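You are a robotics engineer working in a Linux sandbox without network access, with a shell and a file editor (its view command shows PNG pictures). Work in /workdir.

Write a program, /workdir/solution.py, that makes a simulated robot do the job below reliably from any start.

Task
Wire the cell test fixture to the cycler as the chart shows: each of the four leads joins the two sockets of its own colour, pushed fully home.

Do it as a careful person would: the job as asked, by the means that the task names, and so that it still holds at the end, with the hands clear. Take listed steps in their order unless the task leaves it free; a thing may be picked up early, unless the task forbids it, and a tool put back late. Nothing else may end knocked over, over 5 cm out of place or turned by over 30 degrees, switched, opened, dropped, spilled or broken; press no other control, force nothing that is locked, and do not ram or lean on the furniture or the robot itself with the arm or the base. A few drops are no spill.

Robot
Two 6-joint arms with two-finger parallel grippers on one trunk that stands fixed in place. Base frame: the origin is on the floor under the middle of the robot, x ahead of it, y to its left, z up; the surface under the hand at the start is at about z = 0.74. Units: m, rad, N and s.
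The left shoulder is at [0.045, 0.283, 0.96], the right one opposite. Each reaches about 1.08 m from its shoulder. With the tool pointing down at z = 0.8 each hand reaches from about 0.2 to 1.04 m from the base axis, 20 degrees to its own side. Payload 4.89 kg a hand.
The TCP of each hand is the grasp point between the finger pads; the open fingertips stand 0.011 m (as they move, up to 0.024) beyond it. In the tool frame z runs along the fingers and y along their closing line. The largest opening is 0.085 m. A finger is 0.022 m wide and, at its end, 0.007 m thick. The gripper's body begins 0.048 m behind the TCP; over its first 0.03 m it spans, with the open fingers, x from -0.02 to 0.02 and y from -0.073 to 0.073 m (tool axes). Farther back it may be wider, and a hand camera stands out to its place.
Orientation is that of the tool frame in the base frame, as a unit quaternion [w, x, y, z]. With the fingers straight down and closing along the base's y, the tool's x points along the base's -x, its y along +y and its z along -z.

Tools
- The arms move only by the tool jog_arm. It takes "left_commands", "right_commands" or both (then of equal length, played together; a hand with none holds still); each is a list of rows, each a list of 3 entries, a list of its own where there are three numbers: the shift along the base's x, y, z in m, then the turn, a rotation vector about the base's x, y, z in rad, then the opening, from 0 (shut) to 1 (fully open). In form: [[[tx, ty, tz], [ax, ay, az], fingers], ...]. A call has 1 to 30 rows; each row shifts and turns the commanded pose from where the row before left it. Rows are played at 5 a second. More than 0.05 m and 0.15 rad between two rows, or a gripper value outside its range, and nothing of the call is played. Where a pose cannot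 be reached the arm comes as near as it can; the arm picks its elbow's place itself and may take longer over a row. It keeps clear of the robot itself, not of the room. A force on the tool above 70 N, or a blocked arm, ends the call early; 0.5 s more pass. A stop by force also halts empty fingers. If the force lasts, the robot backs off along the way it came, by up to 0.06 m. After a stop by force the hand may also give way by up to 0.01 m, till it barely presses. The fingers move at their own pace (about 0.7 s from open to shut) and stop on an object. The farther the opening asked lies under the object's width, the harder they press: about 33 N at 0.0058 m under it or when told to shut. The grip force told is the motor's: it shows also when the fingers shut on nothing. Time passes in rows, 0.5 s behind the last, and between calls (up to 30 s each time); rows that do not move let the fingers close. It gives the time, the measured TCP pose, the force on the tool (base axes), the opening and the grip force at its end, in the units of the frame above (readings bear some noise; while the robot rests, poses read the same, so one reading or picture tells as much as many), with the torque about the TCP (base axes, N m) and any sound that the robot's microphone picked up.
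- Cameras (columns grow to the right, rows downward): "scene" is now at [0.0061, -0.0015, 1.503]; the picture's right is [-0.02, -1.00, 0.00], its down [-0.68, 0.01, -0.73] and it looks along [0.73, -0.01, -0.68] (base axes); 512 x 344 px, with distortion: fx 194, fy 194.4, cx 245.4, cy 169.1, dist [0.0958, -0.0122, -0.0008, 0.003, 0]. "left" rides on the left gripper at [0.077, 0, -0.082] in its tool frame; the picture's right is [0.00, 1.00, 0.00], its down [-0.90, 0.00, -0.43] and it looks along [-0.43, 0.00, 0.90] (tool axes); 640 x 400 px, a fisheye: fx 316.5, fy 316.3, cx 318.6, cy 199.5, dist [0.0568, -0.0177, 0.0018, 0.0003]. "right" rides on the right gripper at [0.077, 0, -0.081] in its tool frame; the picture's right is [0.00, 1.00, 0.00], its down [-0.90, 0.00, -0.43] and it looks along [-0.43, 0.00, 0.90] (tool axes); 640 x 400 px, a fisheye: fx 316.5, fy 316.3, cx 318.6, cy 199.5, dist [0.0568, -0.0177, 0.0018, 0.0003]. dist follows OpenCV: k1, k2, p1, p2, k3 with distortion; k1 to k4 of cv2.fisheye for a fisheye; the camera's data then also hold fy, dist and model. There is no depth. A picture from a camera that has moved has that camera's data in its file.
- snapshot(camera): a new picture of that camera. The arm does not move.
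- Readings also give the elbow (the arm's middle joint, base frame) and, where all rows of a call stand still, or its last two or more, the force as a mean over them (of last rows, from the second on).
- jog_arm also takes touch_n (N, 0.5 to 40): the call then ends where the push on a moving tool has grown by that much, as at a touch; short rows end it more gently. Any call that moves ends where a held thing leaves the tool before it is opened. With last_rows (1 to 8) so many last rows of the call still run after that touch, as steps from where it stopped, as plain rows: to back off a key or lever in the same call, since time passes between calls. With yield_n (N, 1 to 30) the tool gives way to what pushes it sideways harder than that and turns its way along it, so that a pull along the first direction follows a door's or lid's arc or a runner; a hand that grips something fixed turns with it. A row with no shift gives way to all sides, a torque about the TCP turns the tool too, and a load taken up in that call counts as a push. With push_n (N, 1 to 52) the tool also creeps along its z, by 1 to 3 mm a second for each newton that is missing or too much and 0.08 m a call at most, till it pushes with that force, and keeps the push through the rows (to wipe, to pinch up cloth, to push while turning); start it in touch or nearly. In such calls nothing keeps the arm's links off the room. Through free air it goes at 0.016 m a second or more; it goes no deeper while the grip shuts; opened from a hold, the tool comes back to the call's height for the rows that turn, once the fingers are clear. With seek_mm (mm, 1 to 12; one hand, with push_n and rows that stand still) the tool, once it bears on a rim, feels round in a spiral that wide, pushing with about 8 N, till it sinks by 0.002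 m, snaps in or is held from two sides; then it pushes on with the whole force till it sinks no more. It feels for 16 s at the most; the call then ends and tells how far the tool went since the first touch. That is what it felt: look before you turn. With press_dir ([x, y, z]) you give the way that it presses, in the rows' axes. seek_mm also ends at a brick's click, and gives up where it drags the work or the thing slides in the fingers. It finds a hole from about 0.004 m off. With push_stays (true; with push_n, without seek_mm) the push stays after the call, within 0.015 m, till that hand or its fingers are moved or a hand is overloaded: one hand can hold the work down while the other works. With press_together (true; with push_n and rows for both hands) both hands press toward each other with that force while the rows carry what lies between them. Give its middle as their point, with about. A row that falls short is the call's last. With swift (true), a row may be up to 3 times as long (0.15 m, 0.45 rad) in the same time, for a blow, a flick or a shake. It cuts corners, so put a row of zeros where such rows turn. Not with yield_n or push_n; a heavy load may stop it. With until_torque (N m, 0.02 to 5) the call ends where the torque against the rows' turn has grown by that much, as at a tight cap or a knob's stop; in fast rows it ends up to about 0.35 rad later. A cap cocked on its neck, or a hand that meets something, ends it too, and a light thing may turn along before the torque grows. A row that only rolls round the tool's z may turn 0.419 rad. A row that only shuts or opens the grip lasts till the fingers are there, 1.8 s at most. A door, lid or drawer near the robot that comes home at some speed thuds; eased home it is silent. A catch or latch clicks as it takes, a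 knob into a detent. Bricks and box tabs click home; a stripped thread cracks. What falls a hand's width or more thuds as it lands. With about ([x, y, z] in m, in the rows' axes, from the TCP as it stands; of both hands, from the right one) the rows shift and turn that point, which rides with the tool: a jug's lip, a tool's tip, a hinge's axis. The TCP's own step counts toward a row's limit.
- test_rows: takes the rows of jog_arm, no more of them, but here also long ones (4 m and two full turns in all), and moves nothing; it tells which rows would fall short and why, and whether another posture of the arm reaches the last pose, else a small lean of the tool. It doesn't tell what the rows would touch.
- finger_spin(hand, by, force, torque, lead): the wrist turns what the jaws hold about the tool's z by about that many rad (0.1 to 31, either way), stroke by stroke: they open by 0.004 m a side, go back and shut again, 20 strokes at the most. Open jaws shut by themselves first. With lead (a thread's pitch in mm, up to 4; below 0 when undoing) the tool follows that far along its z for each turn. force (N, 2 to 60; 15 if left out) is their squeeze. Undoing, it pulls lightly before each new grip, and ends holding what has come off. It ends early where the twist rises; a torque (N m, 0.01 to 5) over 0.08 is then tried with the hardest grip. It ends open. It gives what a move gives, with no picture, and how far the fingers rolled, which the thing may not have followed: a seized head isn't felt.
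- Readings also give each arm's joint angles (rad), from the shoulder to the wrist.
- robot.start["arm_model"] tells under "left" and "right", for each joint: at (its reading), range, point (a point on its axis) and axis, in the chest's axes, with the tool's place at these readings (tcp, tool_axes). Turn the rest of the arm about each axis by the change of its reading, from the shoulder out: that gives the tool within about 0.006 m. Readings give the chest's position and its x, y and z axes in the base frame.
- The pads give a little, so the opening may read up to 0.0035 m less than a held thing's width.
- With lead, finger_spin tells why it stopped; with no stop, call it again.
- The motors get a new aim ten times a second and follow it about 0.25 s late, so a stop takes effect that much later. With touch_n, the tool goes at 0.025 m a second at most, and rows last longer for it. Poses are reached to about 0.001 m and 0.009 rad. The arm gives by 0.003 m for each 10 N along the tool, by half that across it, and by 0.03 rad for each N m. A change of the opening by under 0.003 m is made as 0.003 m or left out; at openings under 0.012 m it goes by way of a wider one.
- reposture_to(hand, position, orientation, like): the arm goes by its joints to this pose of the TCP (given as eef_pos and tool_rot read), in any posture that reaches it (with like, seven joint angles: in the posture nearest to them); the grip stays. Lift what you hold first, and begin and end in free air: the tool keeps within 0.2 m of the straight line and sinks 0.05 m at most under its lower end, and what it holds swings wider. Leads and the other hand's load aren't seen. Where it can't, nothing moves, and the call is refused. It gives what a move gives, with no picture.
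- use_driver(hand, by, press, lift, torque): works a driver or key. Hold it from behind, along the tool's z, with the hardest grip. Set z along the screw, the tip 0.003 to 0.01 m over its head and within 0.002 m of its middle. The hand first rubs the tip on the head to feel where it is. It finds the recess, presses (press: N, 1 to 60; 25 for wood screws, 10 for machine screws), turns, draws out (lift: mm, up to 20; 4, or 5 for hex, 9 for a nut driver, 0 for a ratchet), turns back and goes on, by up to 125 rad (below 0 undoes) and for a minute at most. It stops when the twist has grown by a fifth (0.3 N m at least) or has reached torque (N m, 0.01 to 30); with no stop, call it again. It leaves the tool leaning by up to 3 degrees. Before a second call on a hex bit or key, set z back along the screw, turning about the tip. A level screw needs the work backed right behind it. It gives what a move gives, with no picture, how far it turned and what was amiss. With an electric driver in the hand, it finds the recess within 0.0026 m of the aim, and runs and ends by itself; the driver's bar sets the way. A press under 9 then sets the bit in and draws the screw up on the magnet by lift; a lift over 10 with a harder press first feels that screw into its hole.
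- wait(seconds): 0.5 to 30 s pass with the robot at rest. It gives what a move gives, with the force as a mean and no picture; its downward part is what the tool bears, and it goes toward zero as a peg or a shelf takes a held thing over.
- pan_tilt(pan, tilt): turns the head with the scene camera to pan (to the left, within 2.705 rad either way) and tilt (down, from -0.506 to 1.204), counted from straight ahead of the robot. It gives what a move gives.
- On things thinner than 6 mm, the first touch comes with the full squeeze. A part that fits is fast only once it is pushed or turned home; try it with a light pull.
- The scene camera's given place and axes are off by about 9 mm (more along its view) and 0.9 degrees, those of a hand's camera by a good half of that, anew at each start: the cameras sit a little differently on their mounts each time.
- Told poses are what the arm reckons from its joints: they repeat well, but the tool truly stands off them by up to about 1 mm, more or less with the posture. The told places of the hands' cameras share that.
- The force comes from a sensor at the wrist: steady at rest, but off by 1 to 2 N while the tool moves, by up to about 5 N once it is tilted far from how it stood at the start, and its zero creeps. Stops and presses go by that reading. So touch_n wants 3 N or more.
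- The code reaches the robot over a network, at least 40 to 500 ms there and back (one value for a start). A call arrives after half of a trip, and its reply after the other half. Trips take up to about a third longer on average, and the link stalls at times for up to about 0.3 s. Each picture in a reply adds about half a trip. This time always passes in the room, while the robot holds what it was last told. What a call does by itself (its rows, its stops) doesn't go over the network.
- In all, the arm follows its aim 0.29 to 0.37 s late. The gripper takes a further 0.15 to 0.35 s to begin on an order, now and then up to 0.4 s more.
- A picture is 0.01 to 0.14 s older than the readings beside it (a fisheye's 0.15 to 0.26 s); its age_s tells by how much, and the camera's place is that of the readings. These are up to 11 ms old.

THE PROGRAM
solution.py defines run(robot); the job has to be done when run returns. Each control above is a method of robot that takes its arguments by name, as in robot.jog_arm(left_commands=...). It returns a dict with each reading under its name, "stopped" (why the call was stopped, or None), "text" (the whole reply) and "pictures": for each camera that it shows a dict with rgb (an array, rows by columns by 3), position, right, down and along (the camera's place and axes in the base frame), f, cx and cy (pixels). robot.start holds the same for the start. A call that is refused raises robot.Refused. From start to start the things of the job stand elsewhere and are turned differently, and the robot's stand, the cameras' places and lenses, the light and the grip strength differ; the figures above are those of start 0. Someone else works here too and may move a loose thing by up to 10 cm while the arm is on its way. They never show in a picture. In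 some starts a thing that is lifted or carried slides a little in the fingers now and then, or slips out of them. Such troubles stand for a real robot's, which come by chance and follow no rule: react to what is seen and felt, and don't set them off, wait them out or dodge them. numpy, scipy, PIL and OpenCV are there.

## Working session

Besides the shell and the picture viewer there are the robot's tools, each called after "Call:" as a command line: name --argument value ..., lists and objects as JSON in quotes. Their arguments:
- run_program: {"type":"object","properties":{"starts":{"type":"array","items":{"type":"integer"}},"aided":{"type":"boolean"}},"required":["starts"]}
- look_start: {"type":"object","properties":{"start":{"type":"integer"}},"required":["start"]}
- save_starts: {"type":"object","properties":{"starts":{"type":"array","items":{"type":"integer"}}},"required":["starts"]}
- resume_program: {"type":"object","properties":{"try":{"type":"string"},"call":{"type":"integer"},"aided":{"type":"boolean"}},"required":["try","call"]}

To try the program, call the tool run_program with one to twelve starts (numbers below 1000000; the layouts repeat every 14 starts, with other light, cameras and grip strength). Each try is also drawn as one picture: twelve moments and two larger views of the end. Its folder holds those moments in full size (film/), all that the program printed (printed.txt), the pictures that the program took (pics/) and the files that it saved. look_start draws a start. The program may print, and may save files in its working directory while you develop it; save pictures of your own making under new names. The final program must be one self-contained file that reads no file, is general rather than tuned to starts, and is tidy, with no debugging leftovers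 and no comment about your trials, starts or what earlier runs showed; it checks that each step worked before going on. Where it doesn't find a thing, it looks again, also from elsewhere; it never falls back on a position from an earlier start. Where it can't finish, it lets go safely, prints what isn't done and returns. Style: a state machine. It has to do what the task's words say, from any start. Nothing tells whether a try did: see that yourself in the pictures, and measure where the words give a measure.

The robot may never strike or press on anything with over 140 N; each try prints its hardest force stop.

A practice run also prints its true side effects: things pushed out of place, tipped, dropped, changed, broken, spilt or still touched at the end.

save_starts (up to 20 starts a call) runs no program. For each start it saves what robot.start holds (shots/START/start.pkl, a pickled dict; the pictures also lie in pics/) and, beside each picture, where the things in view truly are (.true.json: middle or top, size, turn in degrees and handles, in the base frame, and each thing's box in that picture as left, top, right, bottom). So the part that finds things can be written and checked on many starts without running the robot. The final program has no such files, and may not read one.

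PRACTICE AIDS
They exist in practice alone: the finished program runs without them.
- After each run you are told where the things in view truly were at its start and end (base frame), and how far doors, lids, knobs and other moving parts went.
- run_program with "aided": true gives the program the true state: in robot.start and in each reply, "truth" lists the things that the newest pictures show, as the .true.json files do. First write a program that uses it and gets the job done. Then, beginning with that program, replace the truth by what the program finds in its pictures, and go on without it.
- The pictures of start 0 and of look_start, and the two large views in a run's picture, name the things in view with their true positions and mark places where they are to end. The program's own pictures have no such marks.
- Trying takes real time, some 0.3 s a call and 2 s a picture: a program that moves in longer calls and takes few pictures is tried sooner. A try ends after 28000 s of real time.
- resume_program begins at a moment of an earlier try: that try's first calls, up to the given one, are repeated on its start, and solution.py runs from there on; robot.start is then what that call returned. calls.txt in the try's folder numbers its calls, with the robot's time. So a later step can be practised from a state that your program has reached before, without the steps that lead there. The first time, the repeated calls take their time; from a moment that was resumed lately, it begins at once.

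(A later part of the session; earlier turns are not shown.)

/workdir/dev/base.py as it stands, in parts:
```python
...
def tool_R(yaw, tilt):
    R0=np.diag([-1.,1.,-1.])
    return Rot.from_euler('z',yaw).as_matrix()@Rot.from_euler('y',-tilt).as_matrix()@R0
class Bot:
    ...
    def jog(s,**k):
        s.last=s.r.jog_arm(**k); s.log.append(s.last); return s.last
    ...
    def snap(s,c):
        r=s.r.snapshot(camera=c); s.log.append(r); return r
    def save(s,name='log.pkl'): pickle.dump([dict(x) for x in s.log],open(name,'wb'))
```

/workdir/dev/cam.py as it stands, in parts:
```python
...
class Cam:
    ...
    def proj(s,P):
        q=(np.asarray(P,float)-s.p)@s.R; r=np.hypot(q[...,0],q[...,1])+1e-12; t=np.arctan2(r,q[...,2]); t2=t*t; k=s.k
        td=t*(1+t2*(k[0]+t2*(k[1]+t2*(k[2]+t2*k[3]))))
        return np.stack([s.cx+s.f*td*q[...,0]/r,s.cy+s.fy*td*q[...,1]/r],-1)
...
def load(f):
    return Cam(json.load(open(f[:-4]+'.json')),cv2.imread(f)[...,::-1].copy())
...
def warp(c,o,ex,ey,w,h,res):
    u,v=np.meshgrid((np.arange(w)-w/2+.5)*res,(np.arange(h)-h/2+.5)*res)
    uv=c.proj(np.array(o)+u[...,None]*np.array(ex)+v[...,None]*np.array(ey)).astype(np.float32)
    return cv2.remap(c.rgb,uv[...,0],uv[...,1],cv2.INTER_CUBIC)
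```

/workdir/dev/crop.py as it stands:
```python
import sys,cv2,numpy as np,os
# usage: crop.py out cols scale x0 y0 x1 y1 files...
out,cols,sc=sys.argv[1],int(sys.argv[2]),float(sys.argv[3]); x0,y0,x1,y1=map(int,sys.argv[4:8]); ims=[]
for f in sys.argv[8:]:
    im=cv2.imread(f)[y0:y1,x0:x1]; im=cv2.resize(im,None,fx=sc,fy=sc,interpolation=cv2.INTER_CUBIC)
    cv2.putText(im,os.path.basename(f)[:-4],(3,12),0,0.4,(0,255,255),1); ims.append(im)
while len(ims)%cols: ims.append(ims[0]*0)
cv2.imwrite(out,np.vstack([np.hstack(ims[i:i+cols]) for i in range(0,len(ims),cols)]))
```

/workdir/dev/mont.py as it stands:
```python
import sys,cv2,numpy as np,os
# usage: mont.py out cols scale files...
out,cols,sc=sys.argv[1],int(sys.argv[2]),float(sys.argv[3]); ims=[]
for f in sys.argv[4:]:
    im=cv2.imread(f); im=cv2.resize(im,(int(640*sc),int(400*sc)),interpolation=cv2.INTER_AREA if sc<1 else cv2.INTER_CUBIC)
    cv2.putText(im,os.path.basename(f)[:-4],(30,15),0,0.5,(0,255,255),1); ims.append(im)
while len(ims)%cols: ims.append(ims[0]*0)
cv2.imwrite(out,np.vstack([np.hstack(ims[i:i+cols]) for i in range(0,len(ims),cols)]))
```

View /workdir/view/a.png

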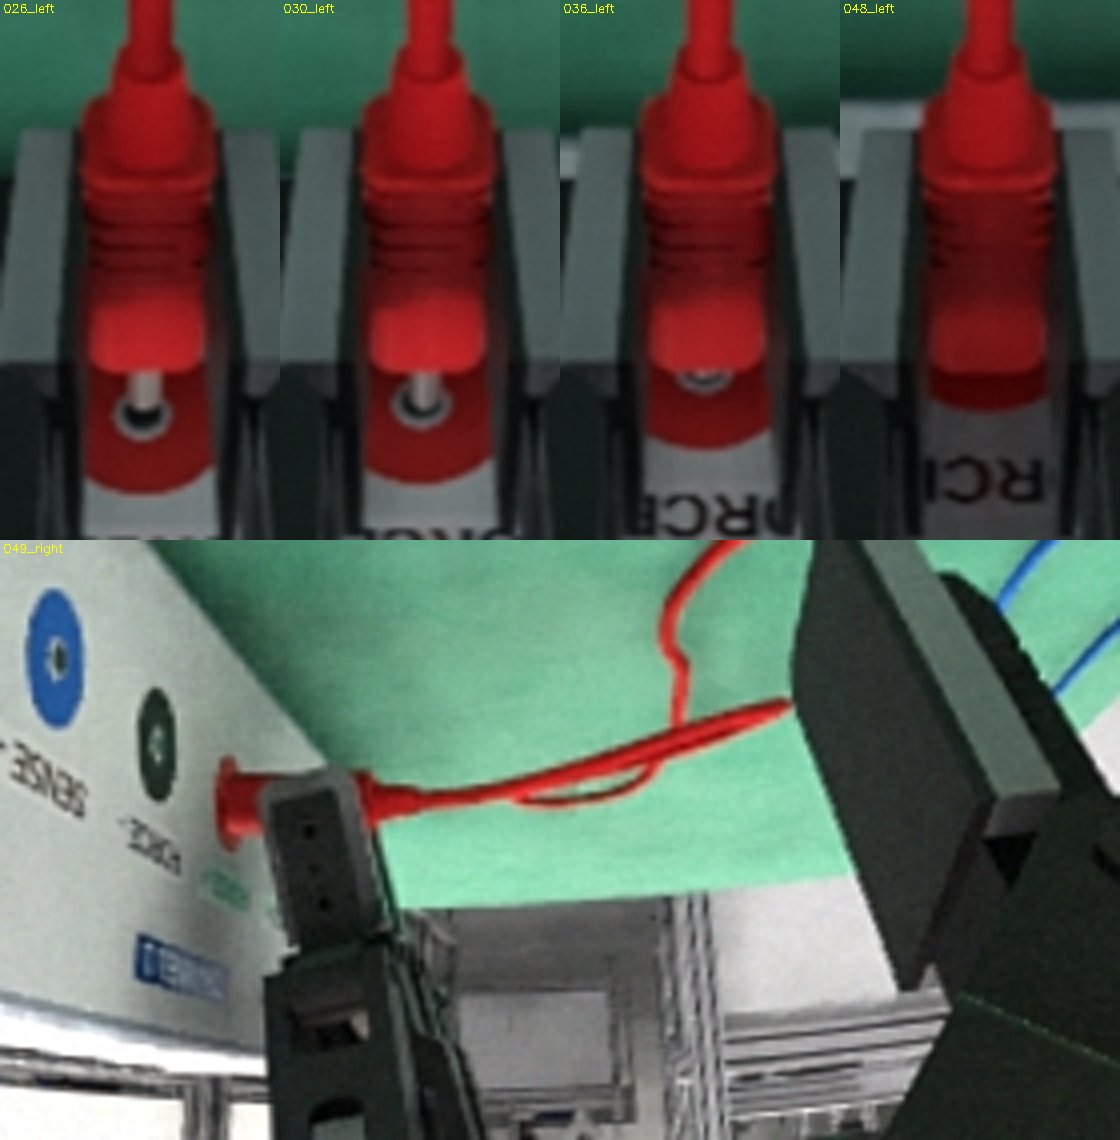

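```bash
cd /workdir
cat > dev/t2.py <<'EOF'
from cam import *
ims=[]
for s in range(14):
    L=load(f'../shots/{s}/pics/000_left.png');R=load(f'../shots/{s}/pics/000_right.png')
    for c in (L,R):
        hsv=cv2.cvtColor(c.rgb,cv2.COLOR_RGB2HSV_FULL).astype(float); H=hsv[...,0]*360/256;S=hsv[...,1]/255;V=hsv[...,2]
        t=json.load(open(f'../shots/{s}/pics/000_scene.true.json'))['things']
        out=[]
        for col in ['red','yellow','blue','black']:
            for x in t:
                if x['name']==col+' banana plug' and ((col in('red','blue'))==(c is L)):
                    u,v=np.round(c.proj(x['centre'])).astype(int)
                    if 0<=u<640 and 0<=v<400: out.append((col[:3],c.rgb[v,u].tolist()))
        m=(H>120)&(H<180)&(S>.2)
        print(s,'mat',np.median(c.rgb[m],0),out)
EOF
cd dev; python3 t2.py
```

```text
0 mat [105. 195. 164.] [('red', [252, 65, 69]), ('red', [247, 68, 71]), ('blu', [76, 156, 254]), ('blu', [77, 158, 255])]
0 mat [106. 186. 149.] [('yel', [124, 170, 98]), ('yel', [218, 240, 139]), ('bla', [47, 67, 59]), ('bla', [43, 49, 47])]
1 mat [105. 181. 144.] [('red', [220, 58, 58]), ('red', [220, 57, 57]), ('blu', [75, 142, 222]), ('blu', [74, 142, 221])]
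1 mat [116. 199. 153.] [('yel', [255, 255, 137]), ('yel', [255, 255, 142]), ('bla', [61, 59, 58]), ('bla', [55, 55, 53])]
2 mat [107. 190. 145.] [('red', [254, 74, 70]), ('red', [249, 67, 63]), ('blu', [70, 149, 234]), ('blu', [70, 150, 242])]
2 mat [110. 199. 150.] [('yel', [95, 150, 102]), ('yel', [170, 193, 99]), ('bla', [60, 92, 74]), ('bla', [49, 50, 49])]
3 mat [ 77. 142. 107.] [('red', [184, 43, 41]), ('red', [155, 34, 27]), ('blu', [57, 117, 197]), ('blu', [51, 112, 195])]
3 mat [ 73. 144. 111.] [('yel', [156, 139, 9]), ('yel', [149, 133, 5]), ('bla', [13, 37, 26]), ('bla', [32, 68, 51])]
4 mat [106. 189. 149.] [('red', [212, 43, 41]), ('red', [245, 60, 61]), ('blu', [44, 112, 201]), ('blu', [65, 135, 239])]
4 mat [122. 211. 167.] [('yel', [254, 255, 157]), ('yel', [253, 255, 171]), ('bla', [60, 59, 61]), ('bla', [63, 63, 61])]
5 mat [120. 196. 147.] [('red', [45, 52, 39]), ('red', [234, 82, 79]), ('blu', [83, 148, 223]), ('blu', [80, 147, 218])]
5 mat [133. 218. 164.] [('yel', [255, 255, 162]), ('yel', [255, 255, 157]), ('bla', [76, 70, 69]), ('bla', [49, 57, 46])]
6 mat [105. 187. 149.] [('red', [223, 48, 48]), ('red', [223, 45, 45]), ('blu', [53, 121, 216]), ('blu', [61, 133, 236])]
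6 mat [ 96. 177. 145.] [('yel', [133, 161, 85]), ('yel', [170, 195, 100]), ('bla', [39, 43, 45]), ('bla', [41, 44, 46])]
7 mat [112. 194. 147.] [('red', [255, 70, 66]), ('red', [234, 75, 70]), ('blu', [75, 152, 253]), ('blu', [75, 148, 252])]
7 mat [ 86. 158. 122.] [('yel', [151, 140, 33]), ('yel', [121, 121, 37]), ('bla', [26, 60, 43]), ('bla', [44, 78, 60])]
8 mat [ 77. 149. 120.] [('red', [209, 50, 49]), ('red', [174, 37, 37]), ('blu', [42, 101, 158]), ('blu', [53, 109, 145])]
8 mat [ 80. 153. 113.] [('yel', [255, 251, 62]), ('yel', [255, 229, 43]), ('bla', [11, 21, 15]), ('bla', [17, 20, 18])]
9 mat [109. 191. 153.] [('red', [41, 51, 43]), ('red', [41, 50, 46]), ('blu', [52, 123, 206]), ('blu', [42, 107, 191])]
9 mat [ 88. 165. 133.] [('yel', [170, 163, 31]), ('yel', [208, 181, 32]), ('bla', [21, 26, 25]), ('bla', [21, 25, 24])]
10 mat [ 87. 152. 116.] [('red', [202, 55, 54]), ('red', [201, 56, 53]), ('blu', [52, 117, 190]), ('blu', [52, 117, 199])]
10 mat [ 96. 163. 122.] [('yel', [242, 217, 61]), ('yel', [235, 202, 52]), ('bla', [28, 30, 26]), ('bla', [24, 27, 22])]
11 mat [135. 239. 191.] [('red', [249, 84, 81]), ('red', [247, 86, 82]), ('blu', [95, 187, 255]), ('blu', [98, 187, 255])]
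11 mat [ 92. 170. 135.] [('yel', [218, 224, 116]), ('yel', [206, 221, 140]), ('bla', [36, 52, 47]), ('bla', [48, 72, 61])]
12 mat [107. 196. 155.] [('red', [255, 63, 64]), ('red', [253, 56, 57]), ('blu', [76, 159, 195]), ('blu', [60, 142, 232])]
12 mat [102. 183. 143.] [('yel', [255, 255, 113]), ('yel', [255, 255, 89]), ('bla', [40, 43, 43]), ('bla', [38, 51, 43])]
13 mat [ 99. 183. 146.] [('red', [249, 57, 56]), ('red', [225, 47, 46]), ('blu', [59, 135, 243]), ('blu', [59, 134, 237])]
13 mat [ 93. 178. 139.] [('yel', [255, 255, 90]), ('yel', [255, 255, 95]), ('bla', [37, 48, 42]), ('bla', [39, 46, 43])]
```

```bash
cd /workdir; cat > dev/p1_vision.py <<'EOF'
"""Wire the cell test fixture to the cycler: four leads, each between the two sockets of its colour."""
import itertools

import cv2
import numpy as np
from scipy import ndimage
from scipy.optimize import least_squares
from scipy.spatial.transform import Rotation

COLOURS = ("red", "black", "blue", "yellow")
HANDS = ("left", "right")
SIDE = {"left": 1.0, "right": -1.0}
UP = np.array([0.0, 0.0, 1.0])
BENCH_Z = 0.74

# A banana plug, along its axis from its middle (m): strain relief, square body, pin.
RELIEF_END, BODY_REAR, BODY_FRONT, PIN_TIP = -0.0295, -0.0195, 0.0125, 0.0295
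BODY_HALF, PIN_RADIUS = 0.006, 0.002

# A panel holds a level row of four coloured discs, each round a hole.
SOCKET_PITCH, SOCKET_HEIGHT, DISC_RADIUS = 0.05, 0.046, 0.010

MAT_RGB = np.array([100.0, 180.0, 143.0])


def heading(yaw):
    return np.array([np.cos(yaw), np.sin(yaw), 0.0])


def wrap(angle):
    return (angle + np.pi) % (2 * np.pi) - np.pi


def ramp(value, low, high):
    return np.clip((value - low) / (high - low), 0.0, 1.0)


def turn(vector):
    return Rotation.from_rotvec(vector).as_matrix()


# ---------------------------------------------------------------- pictures

class View:
    """One picture of a hand's fisheye camera, with its geometry and colour maps."""

    def __init__(self, picture, gap=0.085, mount=np.zeros(6)):
        axes = np.array([picture["right"], picture["down"], picture["along"]], float).T
        u, _, vt = np.linalg.svd(axes)
        self.told = (np.array(picture["position"], float), u @ vt)
        self.focal = np.array([picture["f"], picture["fy"]])
        self.centre = np.array([picture["cx"], picture["cy"]])
        self.dist = np.array(picture["dist"], float)
        self.gap = gap
        self.set_mount(mount)
        self.rgb = self.balance(np.asarray(picture["rgb"], np.float32))
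        self.maps = self.colour_maps(self.rgb)

    def set_mount(self, mount):
        """Corrects the told pose by a shift and a turn, both in the camera's own axes."""
        position, axes = self.told
        self.position = position + axes @ mount[:3]
        self.axes = axes @ turn(mount[3:])

    @staticmethod
    def balance(rgb):
        """Evens out brightness and colour cast by the bench mat."""
        r, g, b = rgb[..., 0], rgb[..., 1], rgb[..., 2]
        mat = (g > 1.3 * r) & (g > 1.08 * b) & (g > 70)
        if mat.sum() < 2000:
            return rgb
        return (rgb * (MAT_RGB / np.median(rgb[mat], axis=0))).astype(np.float32)

    @staticmethod
    def colour_maps(rgb):
        smooth = cv2.GaussianBlur(rgb, (0, 0), 0.6)
        r, g, b = smooth[..., 0], smooth[..., 1], smooth[..., 2]
        top = np.maximum(np.maximum(r, g), b)
        spread = top - np.minimum(np.minimum(r, g), b)
        scale = top + 15.0
        return {
            "red": ramp((r - np.maximum(g, b)) / scale, 0.05, 0.35),
            "yellow": ramp((np.minimum(r, g) - b) / scale, 0.02, 0.22) * ramp(g / (r + 1), 0.5, 0.7),
            "blue": ramp((b - g) / scale, 0.03, 0.2) * ramp((b - r) / scale, 0.25, 0.45),
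            "black": ramp(top, 115.0, 75.0) * ramp(spread, 42.0, 20.0),
            "grey": ramp(spread / scale, 0.3, 0.16) * ramp(top, 60.0, 95.0),
            "mat": ramp((g - r) / scale, 0.16, 0.3) * ramp((g - b) / scale, 0.0, 0.1) * ramp(top, 30.0, 55.0),
        }

    def distort(self, angle):
        square = angle * angle
        k = self.dist
        return 1 + square * (k[0] + square * (k[1] + square * (k[2] + square * k[3])))

    def project(self, points):
        local = (np.asarray(points, float) - self.position) @ self.axes
        radius = np.hypot(local[..., 0], local[..., 1]) + 1e-12
        angle = np.arctan2(radius, local[..., 2])
        return self.centre + self.focal * local[..., :2] * (angle * self.distort(angle) / radius)[..., None]

    def ray(self, pixels):
        flat = (np.asarray(pixels, float) - self.centre) / self.focal
        radius = np.hypot(flat[..., 0], flat[..., 1]) + 1e-12
        angle = radius
        for _ in range(8):
            angle = radius / self.distort(angle)
        local = np.concatenate([flat * (np.sin(angle) / radius)[..., None], np.cos(angle)[..., None]], -1)
        return local @ self.axes.T

    def on_plane(self, pixels, point, normal):
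        rays = self.ray(pixels)
        return self.position + rays * (((point - self.position) @ normal) / (rays @ normal))[..., None]

    def sample(self, image, points):
        """Values of an image where the points appear; zero outside the picture."""
        pixels = self.project(points).astype(np.float32)
        grid = pixels.reshape(-1, pixels.shape[-2], 2)
        values = cv2.remap(image, grid, None, cv2.INTER_LINEAR, borderValue=0)
        return values.reshape(pixels.shape[:-1] + image.shape[2:])


# ---------------------------------------------------------------- sockets

class Panel:
    """A row of four sockets; yaw is the direction in which a plug goes in."""

    def __init__(self, middle, yaw, order):
        self.middle, self.yaw, self.order = np.array(middle, float), yaw, tuple(order)

    @property
    def inward(self):
        return heading(self.yaw)

    @property
    def across(self):
        return heading(self.yaw + np.pi / 2)

    def slot(self, index):
        return self.middle + (index - 1.5) * SOCKET_PITCH * self.across

    def socket(self, colour):
        return self.slot(self.order.index(colour))

    def circle(self, centre, radius, count=24):
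        angles = np.arange(count) * 2 * np.pi / count
        return centre + radius * (np.cos(angles)[:, None] * self.across + np.sin(angles)[:, None] * UP)


def disc_scores(view, panel, centre):
    """How much a place looks like a disc of each colour on a grey panel."""
    inside, outside = panel.circle(centre, 0.62 * DISC_RADIUS), panel.circle(centre, 1.45 * DISC_RADIUS)
    surround = view.sample(view.maps["grey"], outside).mean()
    return np.array([view.sample(view.maps[colour], inside).mean() for colour in COLOURS]) * surround


def find_panels(view):
    """All socket rows in a picture as (score, panel), best first."""
    level = np.array([0.0, 0.0, BENCH_Z + SOCKET_HEIGHT])
    blobs = []
    for colour in ("red", "yellow", "blue"):
        count, _, stats, centres = cv2.connectedComponentsWithStats((view.maps[colour] > 0.5).astype(np.uint8))
        for area, pixel in zip(stats[1:, cv2.CC_STAT_AREA], centres[1:]):
            if area < 15 or view.ray(pixel)[2] > -0.1:
                continue
            place = view.on_plane(pixel, level, UP)
            full = np.pi * (DISC_RADIUS * view.focal[0] / np.linalg.norm(place - view.position)) ** 2
            if 0.2 * full < area < 1.8 * full:
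                blobs.append((colour, place))
    rows = []
    for (colour_a, a), (colour_b, b) in itertools.combinations(blobs, 2):
        if b[1] < a[1]:
            a, b = b, a
        steps = np.linalg.norm(b - a) / SOCKET_PITCH
        count = int(round(steps))
        yaw = np.arctan2(b[1] - a[1], b[0] - a[0]) - np.pi / 2
        if colour_a == colour_b or not 1 <= count <= 3 or abs(steps / count - 1) > 0.15 or abs(yaw) > 0.7:
            continue
        for first in range(4 - count):
            places = [a + (b - a) * (index - first) / count for index in range(4)]
            panel = Panel(np.mean(places, axis=0), yaw, COLOURS)
            table = np.array([disc_scores(view, panel, place) for place in places])
            order = max(itertools.permutations(range(4)), key=lambda o: table[range(4), o].sum())
            panel.order = tuple(COLOURS[index] for index in order)
            rows.append((table[range(4), order].mean(), panel))
    found = []
    for score, panel in sorted(rows, key=lambda row: -row[0]):
        if score > 0.45 and all(np.linalg.norm(panel.middle - other.middle) > 0.15 for _, other in found):
            found.append((score, panel))
    return found
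EOF
cat > dev/t3.py <<'EOF'
from p1_vision import *
import pickle,json
out={}
for s in range(14):
    d=pickle.load(open(f'../shots/{s}/start.pkl','rb'))
    for h in HANDS:
        v=View(d['pictures'][h])
        for sc,p in find_panels(v):
            print(s,h,round(sc,2),p.middle.round(3),round(np.degrees(p.yaw),1),[c[:3] for c in p.order])
EOF
cd dev; python3 t3.py
```

```text
0 left 0.95 [ 0.838 -0.148  0.786] 0.1 ['bla', 'blu', 'yel', 'red']
0 left 0.92 [0.837 0.157 0.786] 0.2 ['blu', 'bla', 'red', 'yel']
0 left 0.51 [0.838 0.005 0.786] 0.2 ['red', 'yel', 'bla', 'blu']
0 right 0.99 [ 0.837 -0.163  0.786] 0.7 ['bla', 'blu', 'yel', 'red']
0 right 0.97 [0.833 0.143 0.786] 0.5 ['blu', 'bla', 'red', 'yel']
0 right 0.54 [ 0.835 -0.009  0.786] 0.7 ['red', 'yel', 'bla', 'blu']
1 left 0.99 [0.844 0.208 0.786] -0.1 ['blu', 'bla', 'red', 'yel']
1 left 0.63 [ 0.843 -0.101  0.786] -0.8 ['bla', 'blu', 'yel', 'red']
1 right 0.93 [0.844 0.206 0.786] -0.3 ['blu', 'bla', 'red', 'yel']
1 right 0.76 [ 0.843 -0.103  0.786] 0.1 ['bla', 'blu', 'yel', 'red']
2 left 0.99 [0.893 0.201 0.786] 0.9 ['blu', 'bla', 'red', 'yel']
2 right 0.94 [0.891 0.22  0.786] 0.1 ['blu', 'bla', 'red', 'yel']
2 right 0.73 [ 0.892 -0.098  0.786] 0.1 ['bla', 'blu', 'yel', 'red']
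3 left 0.99 [0.903 0.205 0.786] 0.1 ['blu', 'bla', 'red', 'yel']
3 left 0.94 [ 0.903 -0.112  0.786] 0.1 ['bla', 'blu', 'yel', 'red']
3 left 0.58 [0.903 0.047 0.786] 0.1 ['red', 'bla', 'yel', 'blu']
3 right 0.99 [ 0.903 -0.111  0.786] 0.5 ['bla', 'blu', 'yel', 'red']
3 right 0.55 [0.9   0.249 0.786] 0.9 ['bla', 'red', 'yel', 'blu']
4 left 0.99 [0.844 0.099 0.786] -0.9 ['blu', 'bla', 'red', 'yel']
4 left 0.95 [ 0.84  -0.203  0.786] -1.0 ['bla', 'blu', 'yel', 'red']
4 left 0.56 [ 0.842 -0.052  0.786] -0.8 ['red', 'bla', 'yel', 'blu']
4 right 0.93 [0.842 0.113 0.786] -0.3 ['blu', 'bla', 'red', 'yel']
4 right 0.7 [ 0.841 -0.201  0.786] 0.0 ['bla', 'blu', 'yel', 'red']
5 left 1.0 [0.887 0.112 0.786] 0.3 ['blu', 'bla', 'red', 'yel']
5 right 0.96 [0.898 0.117 0.786] 0.2 ['blu', 'bla', 'red', 'yel']
5 right 0.89 [ 0.901 -0.2    0.786] 0.5 ['bla', 'blu', 'yel', 'red']
6 left 0.99 [0.846 0.25  0.786] -0.3 ['blu', 'bla', 'red', 'yel']
6 left 0.96 [ 0.844 -0.058  0.786] -0.5 ['bla', 'blu', 'yel', 'red']
6 left 0.57 [0.845 0.096 0.786] -0.3 ['red', 'bla', 'yel', 'blu']
6 right 0.98 [ 0.837 -0.049  0.786] 0.8 ['bla', 'blu', 'yel', 'red']
6 right 0.83 [0.836 0.26  0.786] 1.0 ['blu', 'bla', 'red', 'yel']
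7 left 0.92 [ 0.848 -0.218  0.786] 0.2 ['bla', 'blu', 'yel', 'red']
7 left 0.65 [0.846 0.152 0.786] 0.5 ['bla', 'red', 'yel', 'blu']
7 right 0.98 [ 0.855 -0.205  0.786] 0.4 ['bla', 'blu', 'yel', 'red']
7 right 0.58 [0.855 0.158 0.786] 0.5 ['bla', 'red', 'yel', 'blu']
8 left 0.95 [0.841 0.249 0.786] -0.1 ['blu', 'bla', 'red', 'yel']
8 left 0.81 [ 0.84  -0.063  0.786] -0.2 ['bla', 'blu', 'yel', 'red']
8 left 0.47 [0.841 0.093 0.786] -0.3 ['red', 'bla', 'yel', 'blu']
8 right 0.93 [0.847 0.263 0.786] 1.0 ['blu', 'bla', 'red', 'yel']
8 right 0.82 [ 0.851 -0.053  0.786] 0.9 ['bla', 'blu', 'yel', 'red']
9 left 0.99 [0.898 0.21  0.786] -0.2 ['blu', 'bla', 'red', 'yel']
9 right 0.93 [0.898 0.198 0.786] 0.1 ['blu', 'bla', 'red', 'yel']
9 right 0.65 [ 0.898 -0.107  0.786] 0.4 ['bla', 'blu', 'yel', 'red']
10 left 0.99 [0.841 0.15  0.786] 0.6 ['blu', 'bla', 'red', 'yel']
10 right 0.98 [ 0.851 -0.162  0.786] -0.6 ['bla', 'blu', 'yel', 'red']
10 right 0.94 [0.853 0.152 0.786] -0.1 ['blu', 'bla', 'red', 'yel']
10 right 0.61 [ 0.852 -0.005  0.786] -0.3 ['red', 'yel', 'bla', 'blu']
11 left 0.99 [0.89  0.104 0.786] -0.2 ['blu', 'bla', 'red', 'yel']
11 left 0.58 [ 0.889 -0.204  0.786] -1.1 ['bla', 'blu', 'yel', 'red']
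11 right 0.98 [ 0.889 -0.212  0.786] 0.3 ['bla', 'blu', 'yel', 'red']
11 right 0.55 [0.885 0.145 0.786] 0.2 ['bla', 'red', 'yel', 'blu']
12 left 0.95 [0.892 0.154 0.786] 0.3 ['blu', 'bla', 'red', 'yel']
12 left 0.88 [ 0.895 -0.167  0.786] -0.0 ['bla', 'blu', 'yel', 'red']
12 left 0.47 [ 0.893 -0.006  0.786] 0.5 ['red', 'bla', 'yel', 'blu']
12 right 0.99 [ 0.893 -0.165  0.786] -0.4 ['bla', 'blu', 'yel', 'red']
12 right 0.71 [0.895 0.196 0.786] 0.0 ['bla', 'red', 'yel', 'blu']
13 left 1.0 [0.843 0.152 0.786] -0.7 ['blu', 'bla', 'red', 'yel']
13 left 0.97 [ 0.84  -0.15   0.786] -0.6 ['bla', 'blu', 'yel', 'red']
13 left 0.52 [0.841 0.001 0.786] -0.7 ['red', 'bla', 'yel', 'blu']
13 right 0.98 [ 0.843 -0.16   0.786] 0.3 ['bla', 'blu', 'yel', 'red']
13 right 0.71 [0.839 0.195 0.786] 0.7 ['bla', 'red', 'yel', 'blu']
```

```bash
cd /workdir
cat dev/p1_vision.py dev/base.py > solution.py; cat >> solution.py <<'EOF'
CAM=np.array([0.077,0,-0.082]); ALONG=np.array([-0.43,0,0.903])
def look(target,yaw,tilt,dist):
    R=tool_R(yaw,tilt); return np.array(target)-dist*(R@ALONG)-R@CAM,R
def run(robot):
    b=Bot(robot); D=np.radians
    def mv(h,p,R,g=None):
        rows=b.rows(h,p,R,g,0.045,0.14); rows.append([[0,0,0],[0,0,0],b.open[h]]); r=b.jog(**{h+'_commands':rows})
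        if r['stopped']: print(r['stopped'])
    for h in HANDS:
        o=[x for x in HANDS if x!=h][0]
        mv(o,[0.45,SIDE[o]*0.48,1.0],tool_R(0,0))
        mv(h,*look([0.87,SIDE[h]*0.15,0.786],0,D(30),0.40),1); v=View(b.snap(h)['pictures'][h])
        ps=[p for s,p in find_panels(v) if s>0.8]; p=max(ps,key=lambda p:SIDE[h]*p.middle[1]); print(h,p.middle,p.yaw)
        for yaw,tilt,dist in [(-40,25,0.22),(0,5,0.21),(0,35,0.2),(40,25,0.22)]:
            mv(h,*look(p.middle,D(yaw),D(tilt),dist)); b.snap(h)
        mv(h,*look([0.78,SIDE[h]*0.06,0.746],0,D(8),0.42)); b.snap(h)
    if abs(robot.start['left_eef_pos'][0]-0.6045)<1e-4:
        mv('right',[0.5,-0.3,1.0],tool_R(0,0))
        mv('left',[0.62,0.15,0.85],tool_R(0,0),0.3)
        mv('right',*look([0.60,0.15,0.93],D(90),D(55),0.33)); b.snap('right')
        mv('left',[0.60,0.15,0.85],tool_R(D(-90),0)); b.snap('right')
        mv('left',[0.60,0.15,0.85],tool_R(D(90),0)); b.snap('right')
    b.save()
EOF
```

```text
(no output)
```

Call:
run_program --starts '[0,3,9,11]'

```text
start 0: the program ran to its end; ended at 50 s after 34 calls; force stops 0; side effects: none; picture: runs/006_start0/film.png
truly, at the start (base frame, m): blue test lead middle [0.63, 0.27, 0.742]; blue banana plug middle [0.605, 0.093, 0.746], turned 179.0 degrees; blue banana plug middle [0.649, 0.093, 0.746], turned 179.0 degrees; red test lead middle [0.769, 0.241, 0.743]; red banana plug middle [0.695, 0.091, 0.746], turned 143.0 degrees; red banana plug middle [0.73, 0.065, 0.746], turned 143.0 degrees; yellow test lead middle [0.676, -0.219, 0.742]; yellow banana plug middle [0.622, -0.047, 0.746], turned 10.0 degrees; yellow banana plug middle [0.666, -0.042, 0.746], turned 9.0 degrees; black test lead middle [0.707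, -0.249, 0.745]; black banana plug middle [0.72, -0.069, 0.746], turned -9.0 degrees; black banana plug middle [0.76, -0.082, 0.746], turned -15.0 degrees
truly, at the end (base frame, m): blue test lead middle [0.63, 0.27, 0.742]; blue banana plug middle [0.605, 0.093, 0.746], turned 179.0 degrees; blue banana plug middle [0.649, 0.093, 0.746], turned 179.0 degrees; red test lead middle [0.769, 0.241, 0.743]; red banana plug middle [0.695, 0.091, 0.746], turned 143.0 degrees; red banana plug middle [0.73, 0.065, 0.746], turned 143.0 degrees; yellow test lead middle [0.676, -0.219, 0.742]; yellow banana plug middle [0.622, -0.047, 0.746], turned 10.0 degrees; yellow banana plug middle [0.666, -0.042, 0.746], turned 9.0 degrees; black test lead middle [0.707, -0.249, 0.745]; black banana plug middle [0.72, -0.069, 0.746], turned -9.0 degrees; black banana plug middle [0.76, -0.082, 0.746], turned -15.0 degrees
left [0.83953191 0.15475171 0.786     ] -0.0005392226416460755
right [ 0.83604172 -0.16228679  0.786     ] 0.00841879166063797

start 3: the program ran to its end; ended at 35 s after 26 calls; force stops 0; side effects: none; picture: runs/006_start3/film.png
truly, at the start (base frame, m): blue test lead middle [0.602, 0.258, 0.702]; blue banana plug middle [0.675, 0.114, 0.746], turned -146.0 degrees; blue banana plug middle [0.714, 0.139, 0.746], turned -148.0 degrees; red test lead middle [0.677, 0.232, 0.744]; red banana plug middle [0.736, 0.063, 0.746], turned -148.0 degrees; red banana plug middle [0.776, 0.083, 0.746], turned -154.0 degrees; yellow test lead middle [0.699, -0.271, 0.742]; yellow banana plug middle [0.649, -0.098, 0.746], turned 6.0 degrees; yellow banana plug middle [0.693, -0.095, 0.746], turned 7.0 degrees; black test lead middle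 [0.682, -0.286, 0.744]; black banana plug middle [0.752, -0.123, 0.747], turned -31.0 degrees; black banana plug middle [0.792, -0.146, 0.746], turned -25.0 degrees
truly, at the end (base frame, m): blue test lead middle [0.602, 0.258, 0.702]; blue banana plug middle [0.675, 0.114, 0.746], turned -146.0 degrees; blue banana plug middle [0.714, 0.139, 0.746], turned -148.0 degrees; red test lead middle [0.677, 0.232, 0.744]; red banana plug middle [0.736, 0.063, 0.746], turned -148.0 degrees; red banana plug middle [0.776, 0.083, 0.746], turned -154.0 degrees; yellow test lead middle [0.699, -0.271, 0.742]; yellow banana plug middle [0.649, -0.098, 0.746], turned 6.0 degrees; yellow banana plug middle [0.693, -0.095, 0.746], turned 7.0 degrees; black test lead middle [0.682, -0.286, 0.744]; black banana plug middle [0.752, -0.123, 0.747], turned -31.0 degrees; black banana plug middle [0.792, -0.146, 0.746], turned -25.0 degrees
left [0.90497669 0.20757999 0.786     ] 0.0022221449227237677
right [ 0.90376221 -0.11005076  0.786     ] -0.0017307972738767052

start 9: the program ran to its end; ended at 31 s after 26 calls; force stops 0; side effects: none; picture: runs/006_start9/film.png
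truly, at the start (base frame, m): blue test lead middle [0.61, 0.328, 0.71]; blue banana plug middle [0.684, 0.178, 0.746], turned -147.0 degrees; blue banana plug middle [0.721, 0.203, 0.746], turned -144.0 degrees; red test lead middle [0.85, 0.224, 0.743]; red banana plug middle [0.836, 0.062, 0.746], turned 158.0 degrees; red banana plug middle [0.877, 0.046, 0.746], turned 158.0 degrees; yellow test lead middle [0.684, -0.232, 0.742]; yellow banana plug middle [0.655, -0.055, 0.746], turned 2.0 degrees; yellow banana plug middle [0.699, -0.054, 0.746], turned 2.0 degrees; black test lead middle [0.833, -0.211, 0.743]; black banana plug middle [0.801, -0.048, 0.746], turned 22.0 degrees; black banana plug middle [0.841, -0.031, 0.746], turned 22.0 degrees
truly, at the end (base frame, m): blue test lead middle [0.61, 0.328, 0.71]; blue banana plug middle [0.684, 0.178, 0.746], turned -147.0 degrees; blue banana plug middle [0.721, 0.203, 0.746], turned -144.0 degrees; red test lead middle [0.85, 0.224, 0.743]; red banana plug middle [0.836, 0.062, 0.746], turned 158.0 degrees; red banana plug middle [0.877, 0.046, 0.746], turned 158.0 degrees; yellow test lead middle [0.684, -0.232, 0.742]; yellow banana plug middle [0.655, -0.055, 0.746], turned 2.0 degrees; yellow banana plug middle [0.699, -0.054, 0.746], turned 2.0 degrees; black test lead middle [0.833, -0.211, 0.743]; black banana plug middle [0.801, -0.048, 0.746], turned 22.0 degrees; black banana plug middle [0.841, -0.031, 0.746], turned 22.0 degrees
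left [0.89860689 0.20855627 0.786     ] 0.004334749284977457
right [ 0.90456419 -0.10338874  0.786     ] -0.002525461413495078

start 11: the program ran to its end; ended at 39 s after 26 calls; force stops 0; side effects: none; picture: runs/006_start11/film.png
truly, at the start (base frame, m): blue test lead middle [0.726, 0.195, 0.742]; blue banana plug middle [0.678, 0.022, 0.746], turned 172.0 degrees; blue banana plug middle [0.722, 0.017, 0.746], turned 174.0 degrees; red test lead middle [0.763, 0.194, 0.744]; red banana plug middle [0.782, 0.018, 0.746], turned -170.0 degrees; red banana plug middle [0.825, 0.026, 0.746], turned -166.0 degrees; yellow test lead middle [0.684, -0.301, 0.742]; yellow banana plug middle [0.658, -0.124, 0.746], turned 1.0 degrees; yellow banana plug middle [0.702, -0.123, 0.746], turned 1.0 degrees; black test lead middle [0.868, -0.331, 0.743]; black banana plug middle [0.799, -0.167, 0.746], turned 16.0 degrees; black banana plug middle [0.841, -0.155, 0.746], turned 16.0 degrees
truly, at the end (base frame, m): blue test lead middle [0.726, 0.195, 0.742]; blue banana plug middle [0.678, 0.022, 0.746], turned 172.0 degrees; blue banana plug middle [0.722, 0.017, 0.746], turned 174.0 degrees; red test lead middle [0.763, 0.194, 0.744]; red banana plug middle [0.782, 0.018, 0.746], turned -170.0 degrees; red banana plug middle [0.825, 0.026, 0.746], turned -166.0 degrees; yellow test lead middle [0.684, -0.301, 0.742]; yellow banana plug middle [0.658, -0.124, 0.746], turned 1.0 degrees; yellow banana plug middle [0.702, -0.123, 0.746], turned 1.0 degrees; black test lead middle [0.868, -0.331, 0.743]; black banana plug middle [0.799, -0.167, 0.746], turned 16.0 degrees; black banana plug middle [0.841, -0.155, 0.746], turned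 16.0 degrees
left [0.89141871 0.10520408 0.786     ] -0.002673938946824217
right [ 0.8903059  -0.21209123  0.786     ] 0.00933182861536963
```

```bash
cd /workdir; ls runs; P=$(ls -d runs/*_start0 | tail -1)/pics; ls $P/*.png | xargs -n1 basename | tr '\n' ' '; F=($(ls $P/*.png | tail -n +4)); python3 dev/mont.py view/a.png 3 0.8 ${F[0]} ${F[1]} ${F[2]} ${F[3]} ${F[5]} ${F[10]} ${F[12]} ${F[13]} ${F[14]}
```

```text
002_start0
003_start0
004_start0
005_start0
006_start0
006_start11
006_start3
006_start9
000_left.png 000_right.png 000_scene.png 003_left.png 006_left.png 008_left.png 010_left.png 013_left.png 015_left.png 019_right.png 021_right.png 024_right.png 026_right.png 028_right.png 031_right.png 036_right.png 039_right.png 042_right.png 
```

View /workdir/view/a.png

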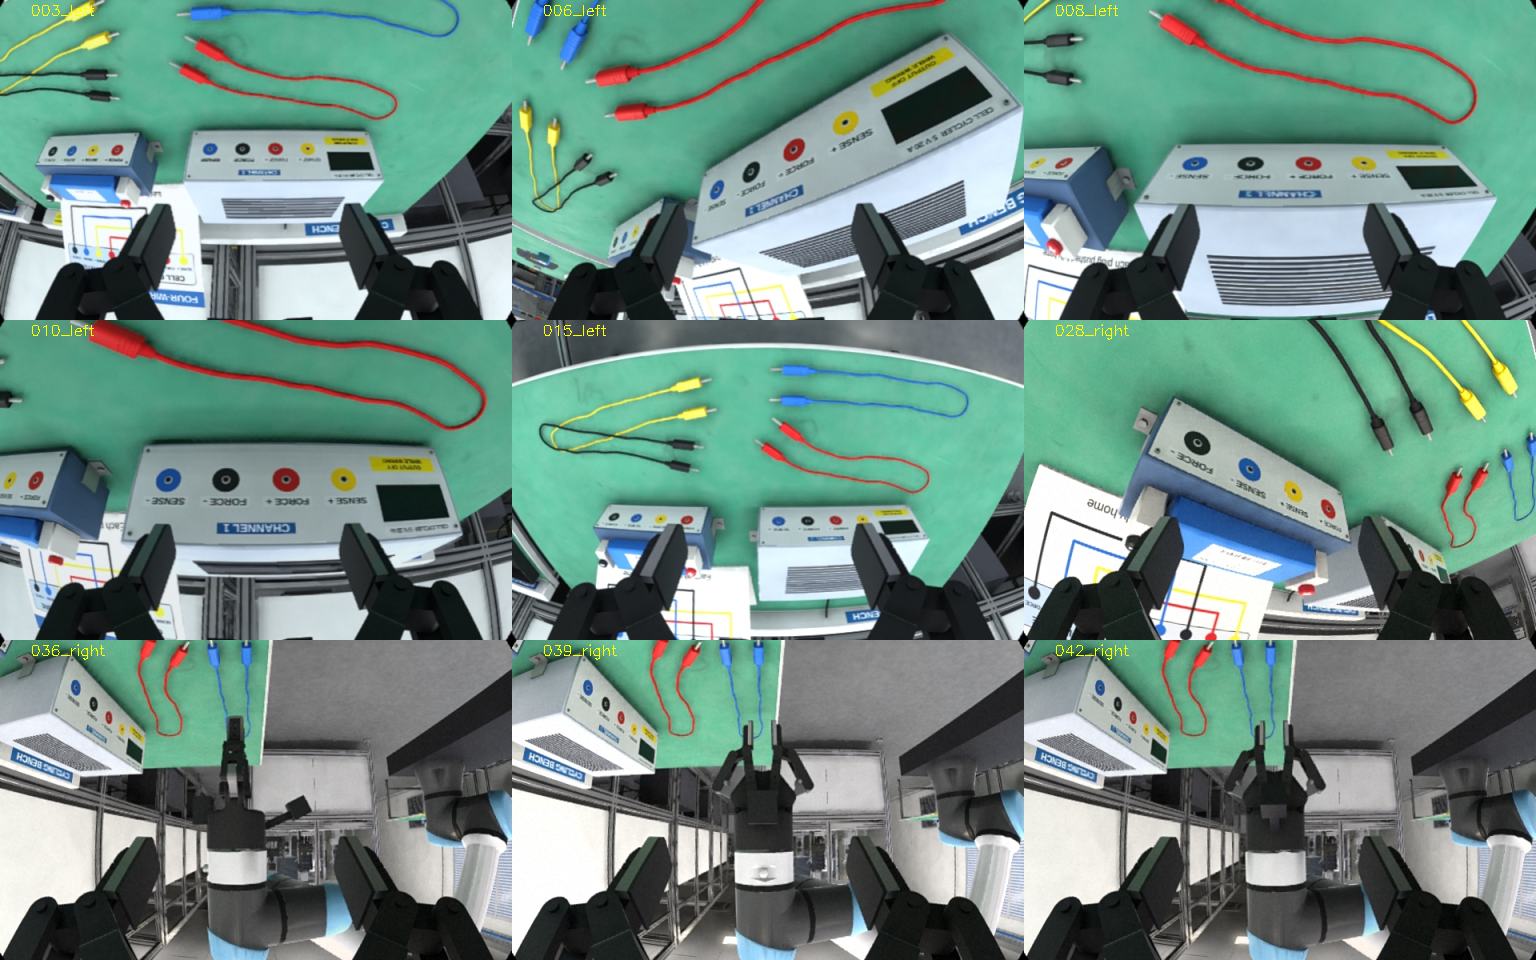

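```bash
cd /workdir/dev; cat > t4.py <<'EOF'
from cam import *
P='../runs/006_start0/pics/'
def grid(im,res,step=0.02):
    h,w=im.shape[:2]; im=np.clip(im.astype(float)**0.6*9.2,0,255).astype(np.uint8).copy(); o=im.copy()
    for k in range(-20,21):
        x=int(w/2+k*step/res); y=int(h/2+k*step/res)
        cv2.line(o,(x,0),(x,h),(255,0,0) if k==0 else (255,255,0)); cv2.line(o,(0,y),(w,y),(255,0,0) if k==0 else (255,255,0))
    return cv2.addWeighted(im,0.65,o,0.35,0)
a=grid(warp(load(P+'036_right.png'),[0.62,0.15,0.85+0.06],[1,0,0],[0,0,-1],600,500,0.0004),0.0004)
b=grid(warp(load(P+'042_right.png'),[0.60,0.15,0.85+0.06],[1,0,0],[0,0,-1],600,500,0.0004),0.0004)
c=grid(warp(load(P+'010_left.png'),[0.8445,0.155,0.80],[0,-1,0],[0,0,-1],700,250,0.0006),0.0006)
d=grid(warp(load(P+'026_right.png'),[0.8445,-0.157,0.80],[0,-1,0],[0,0,-1],500,250,0.0006),0.0006)
cv2.imwrite('../view/a.png',np.vstack([np.hstack([a,b]),np.hstack([c,d])])[...,::-1])
r={n:load(P+f'{n:03d}_right.png') for n in [19,21,24,26,28,31]}
EOF
python3 t4.py
```

```text
(no output)
```

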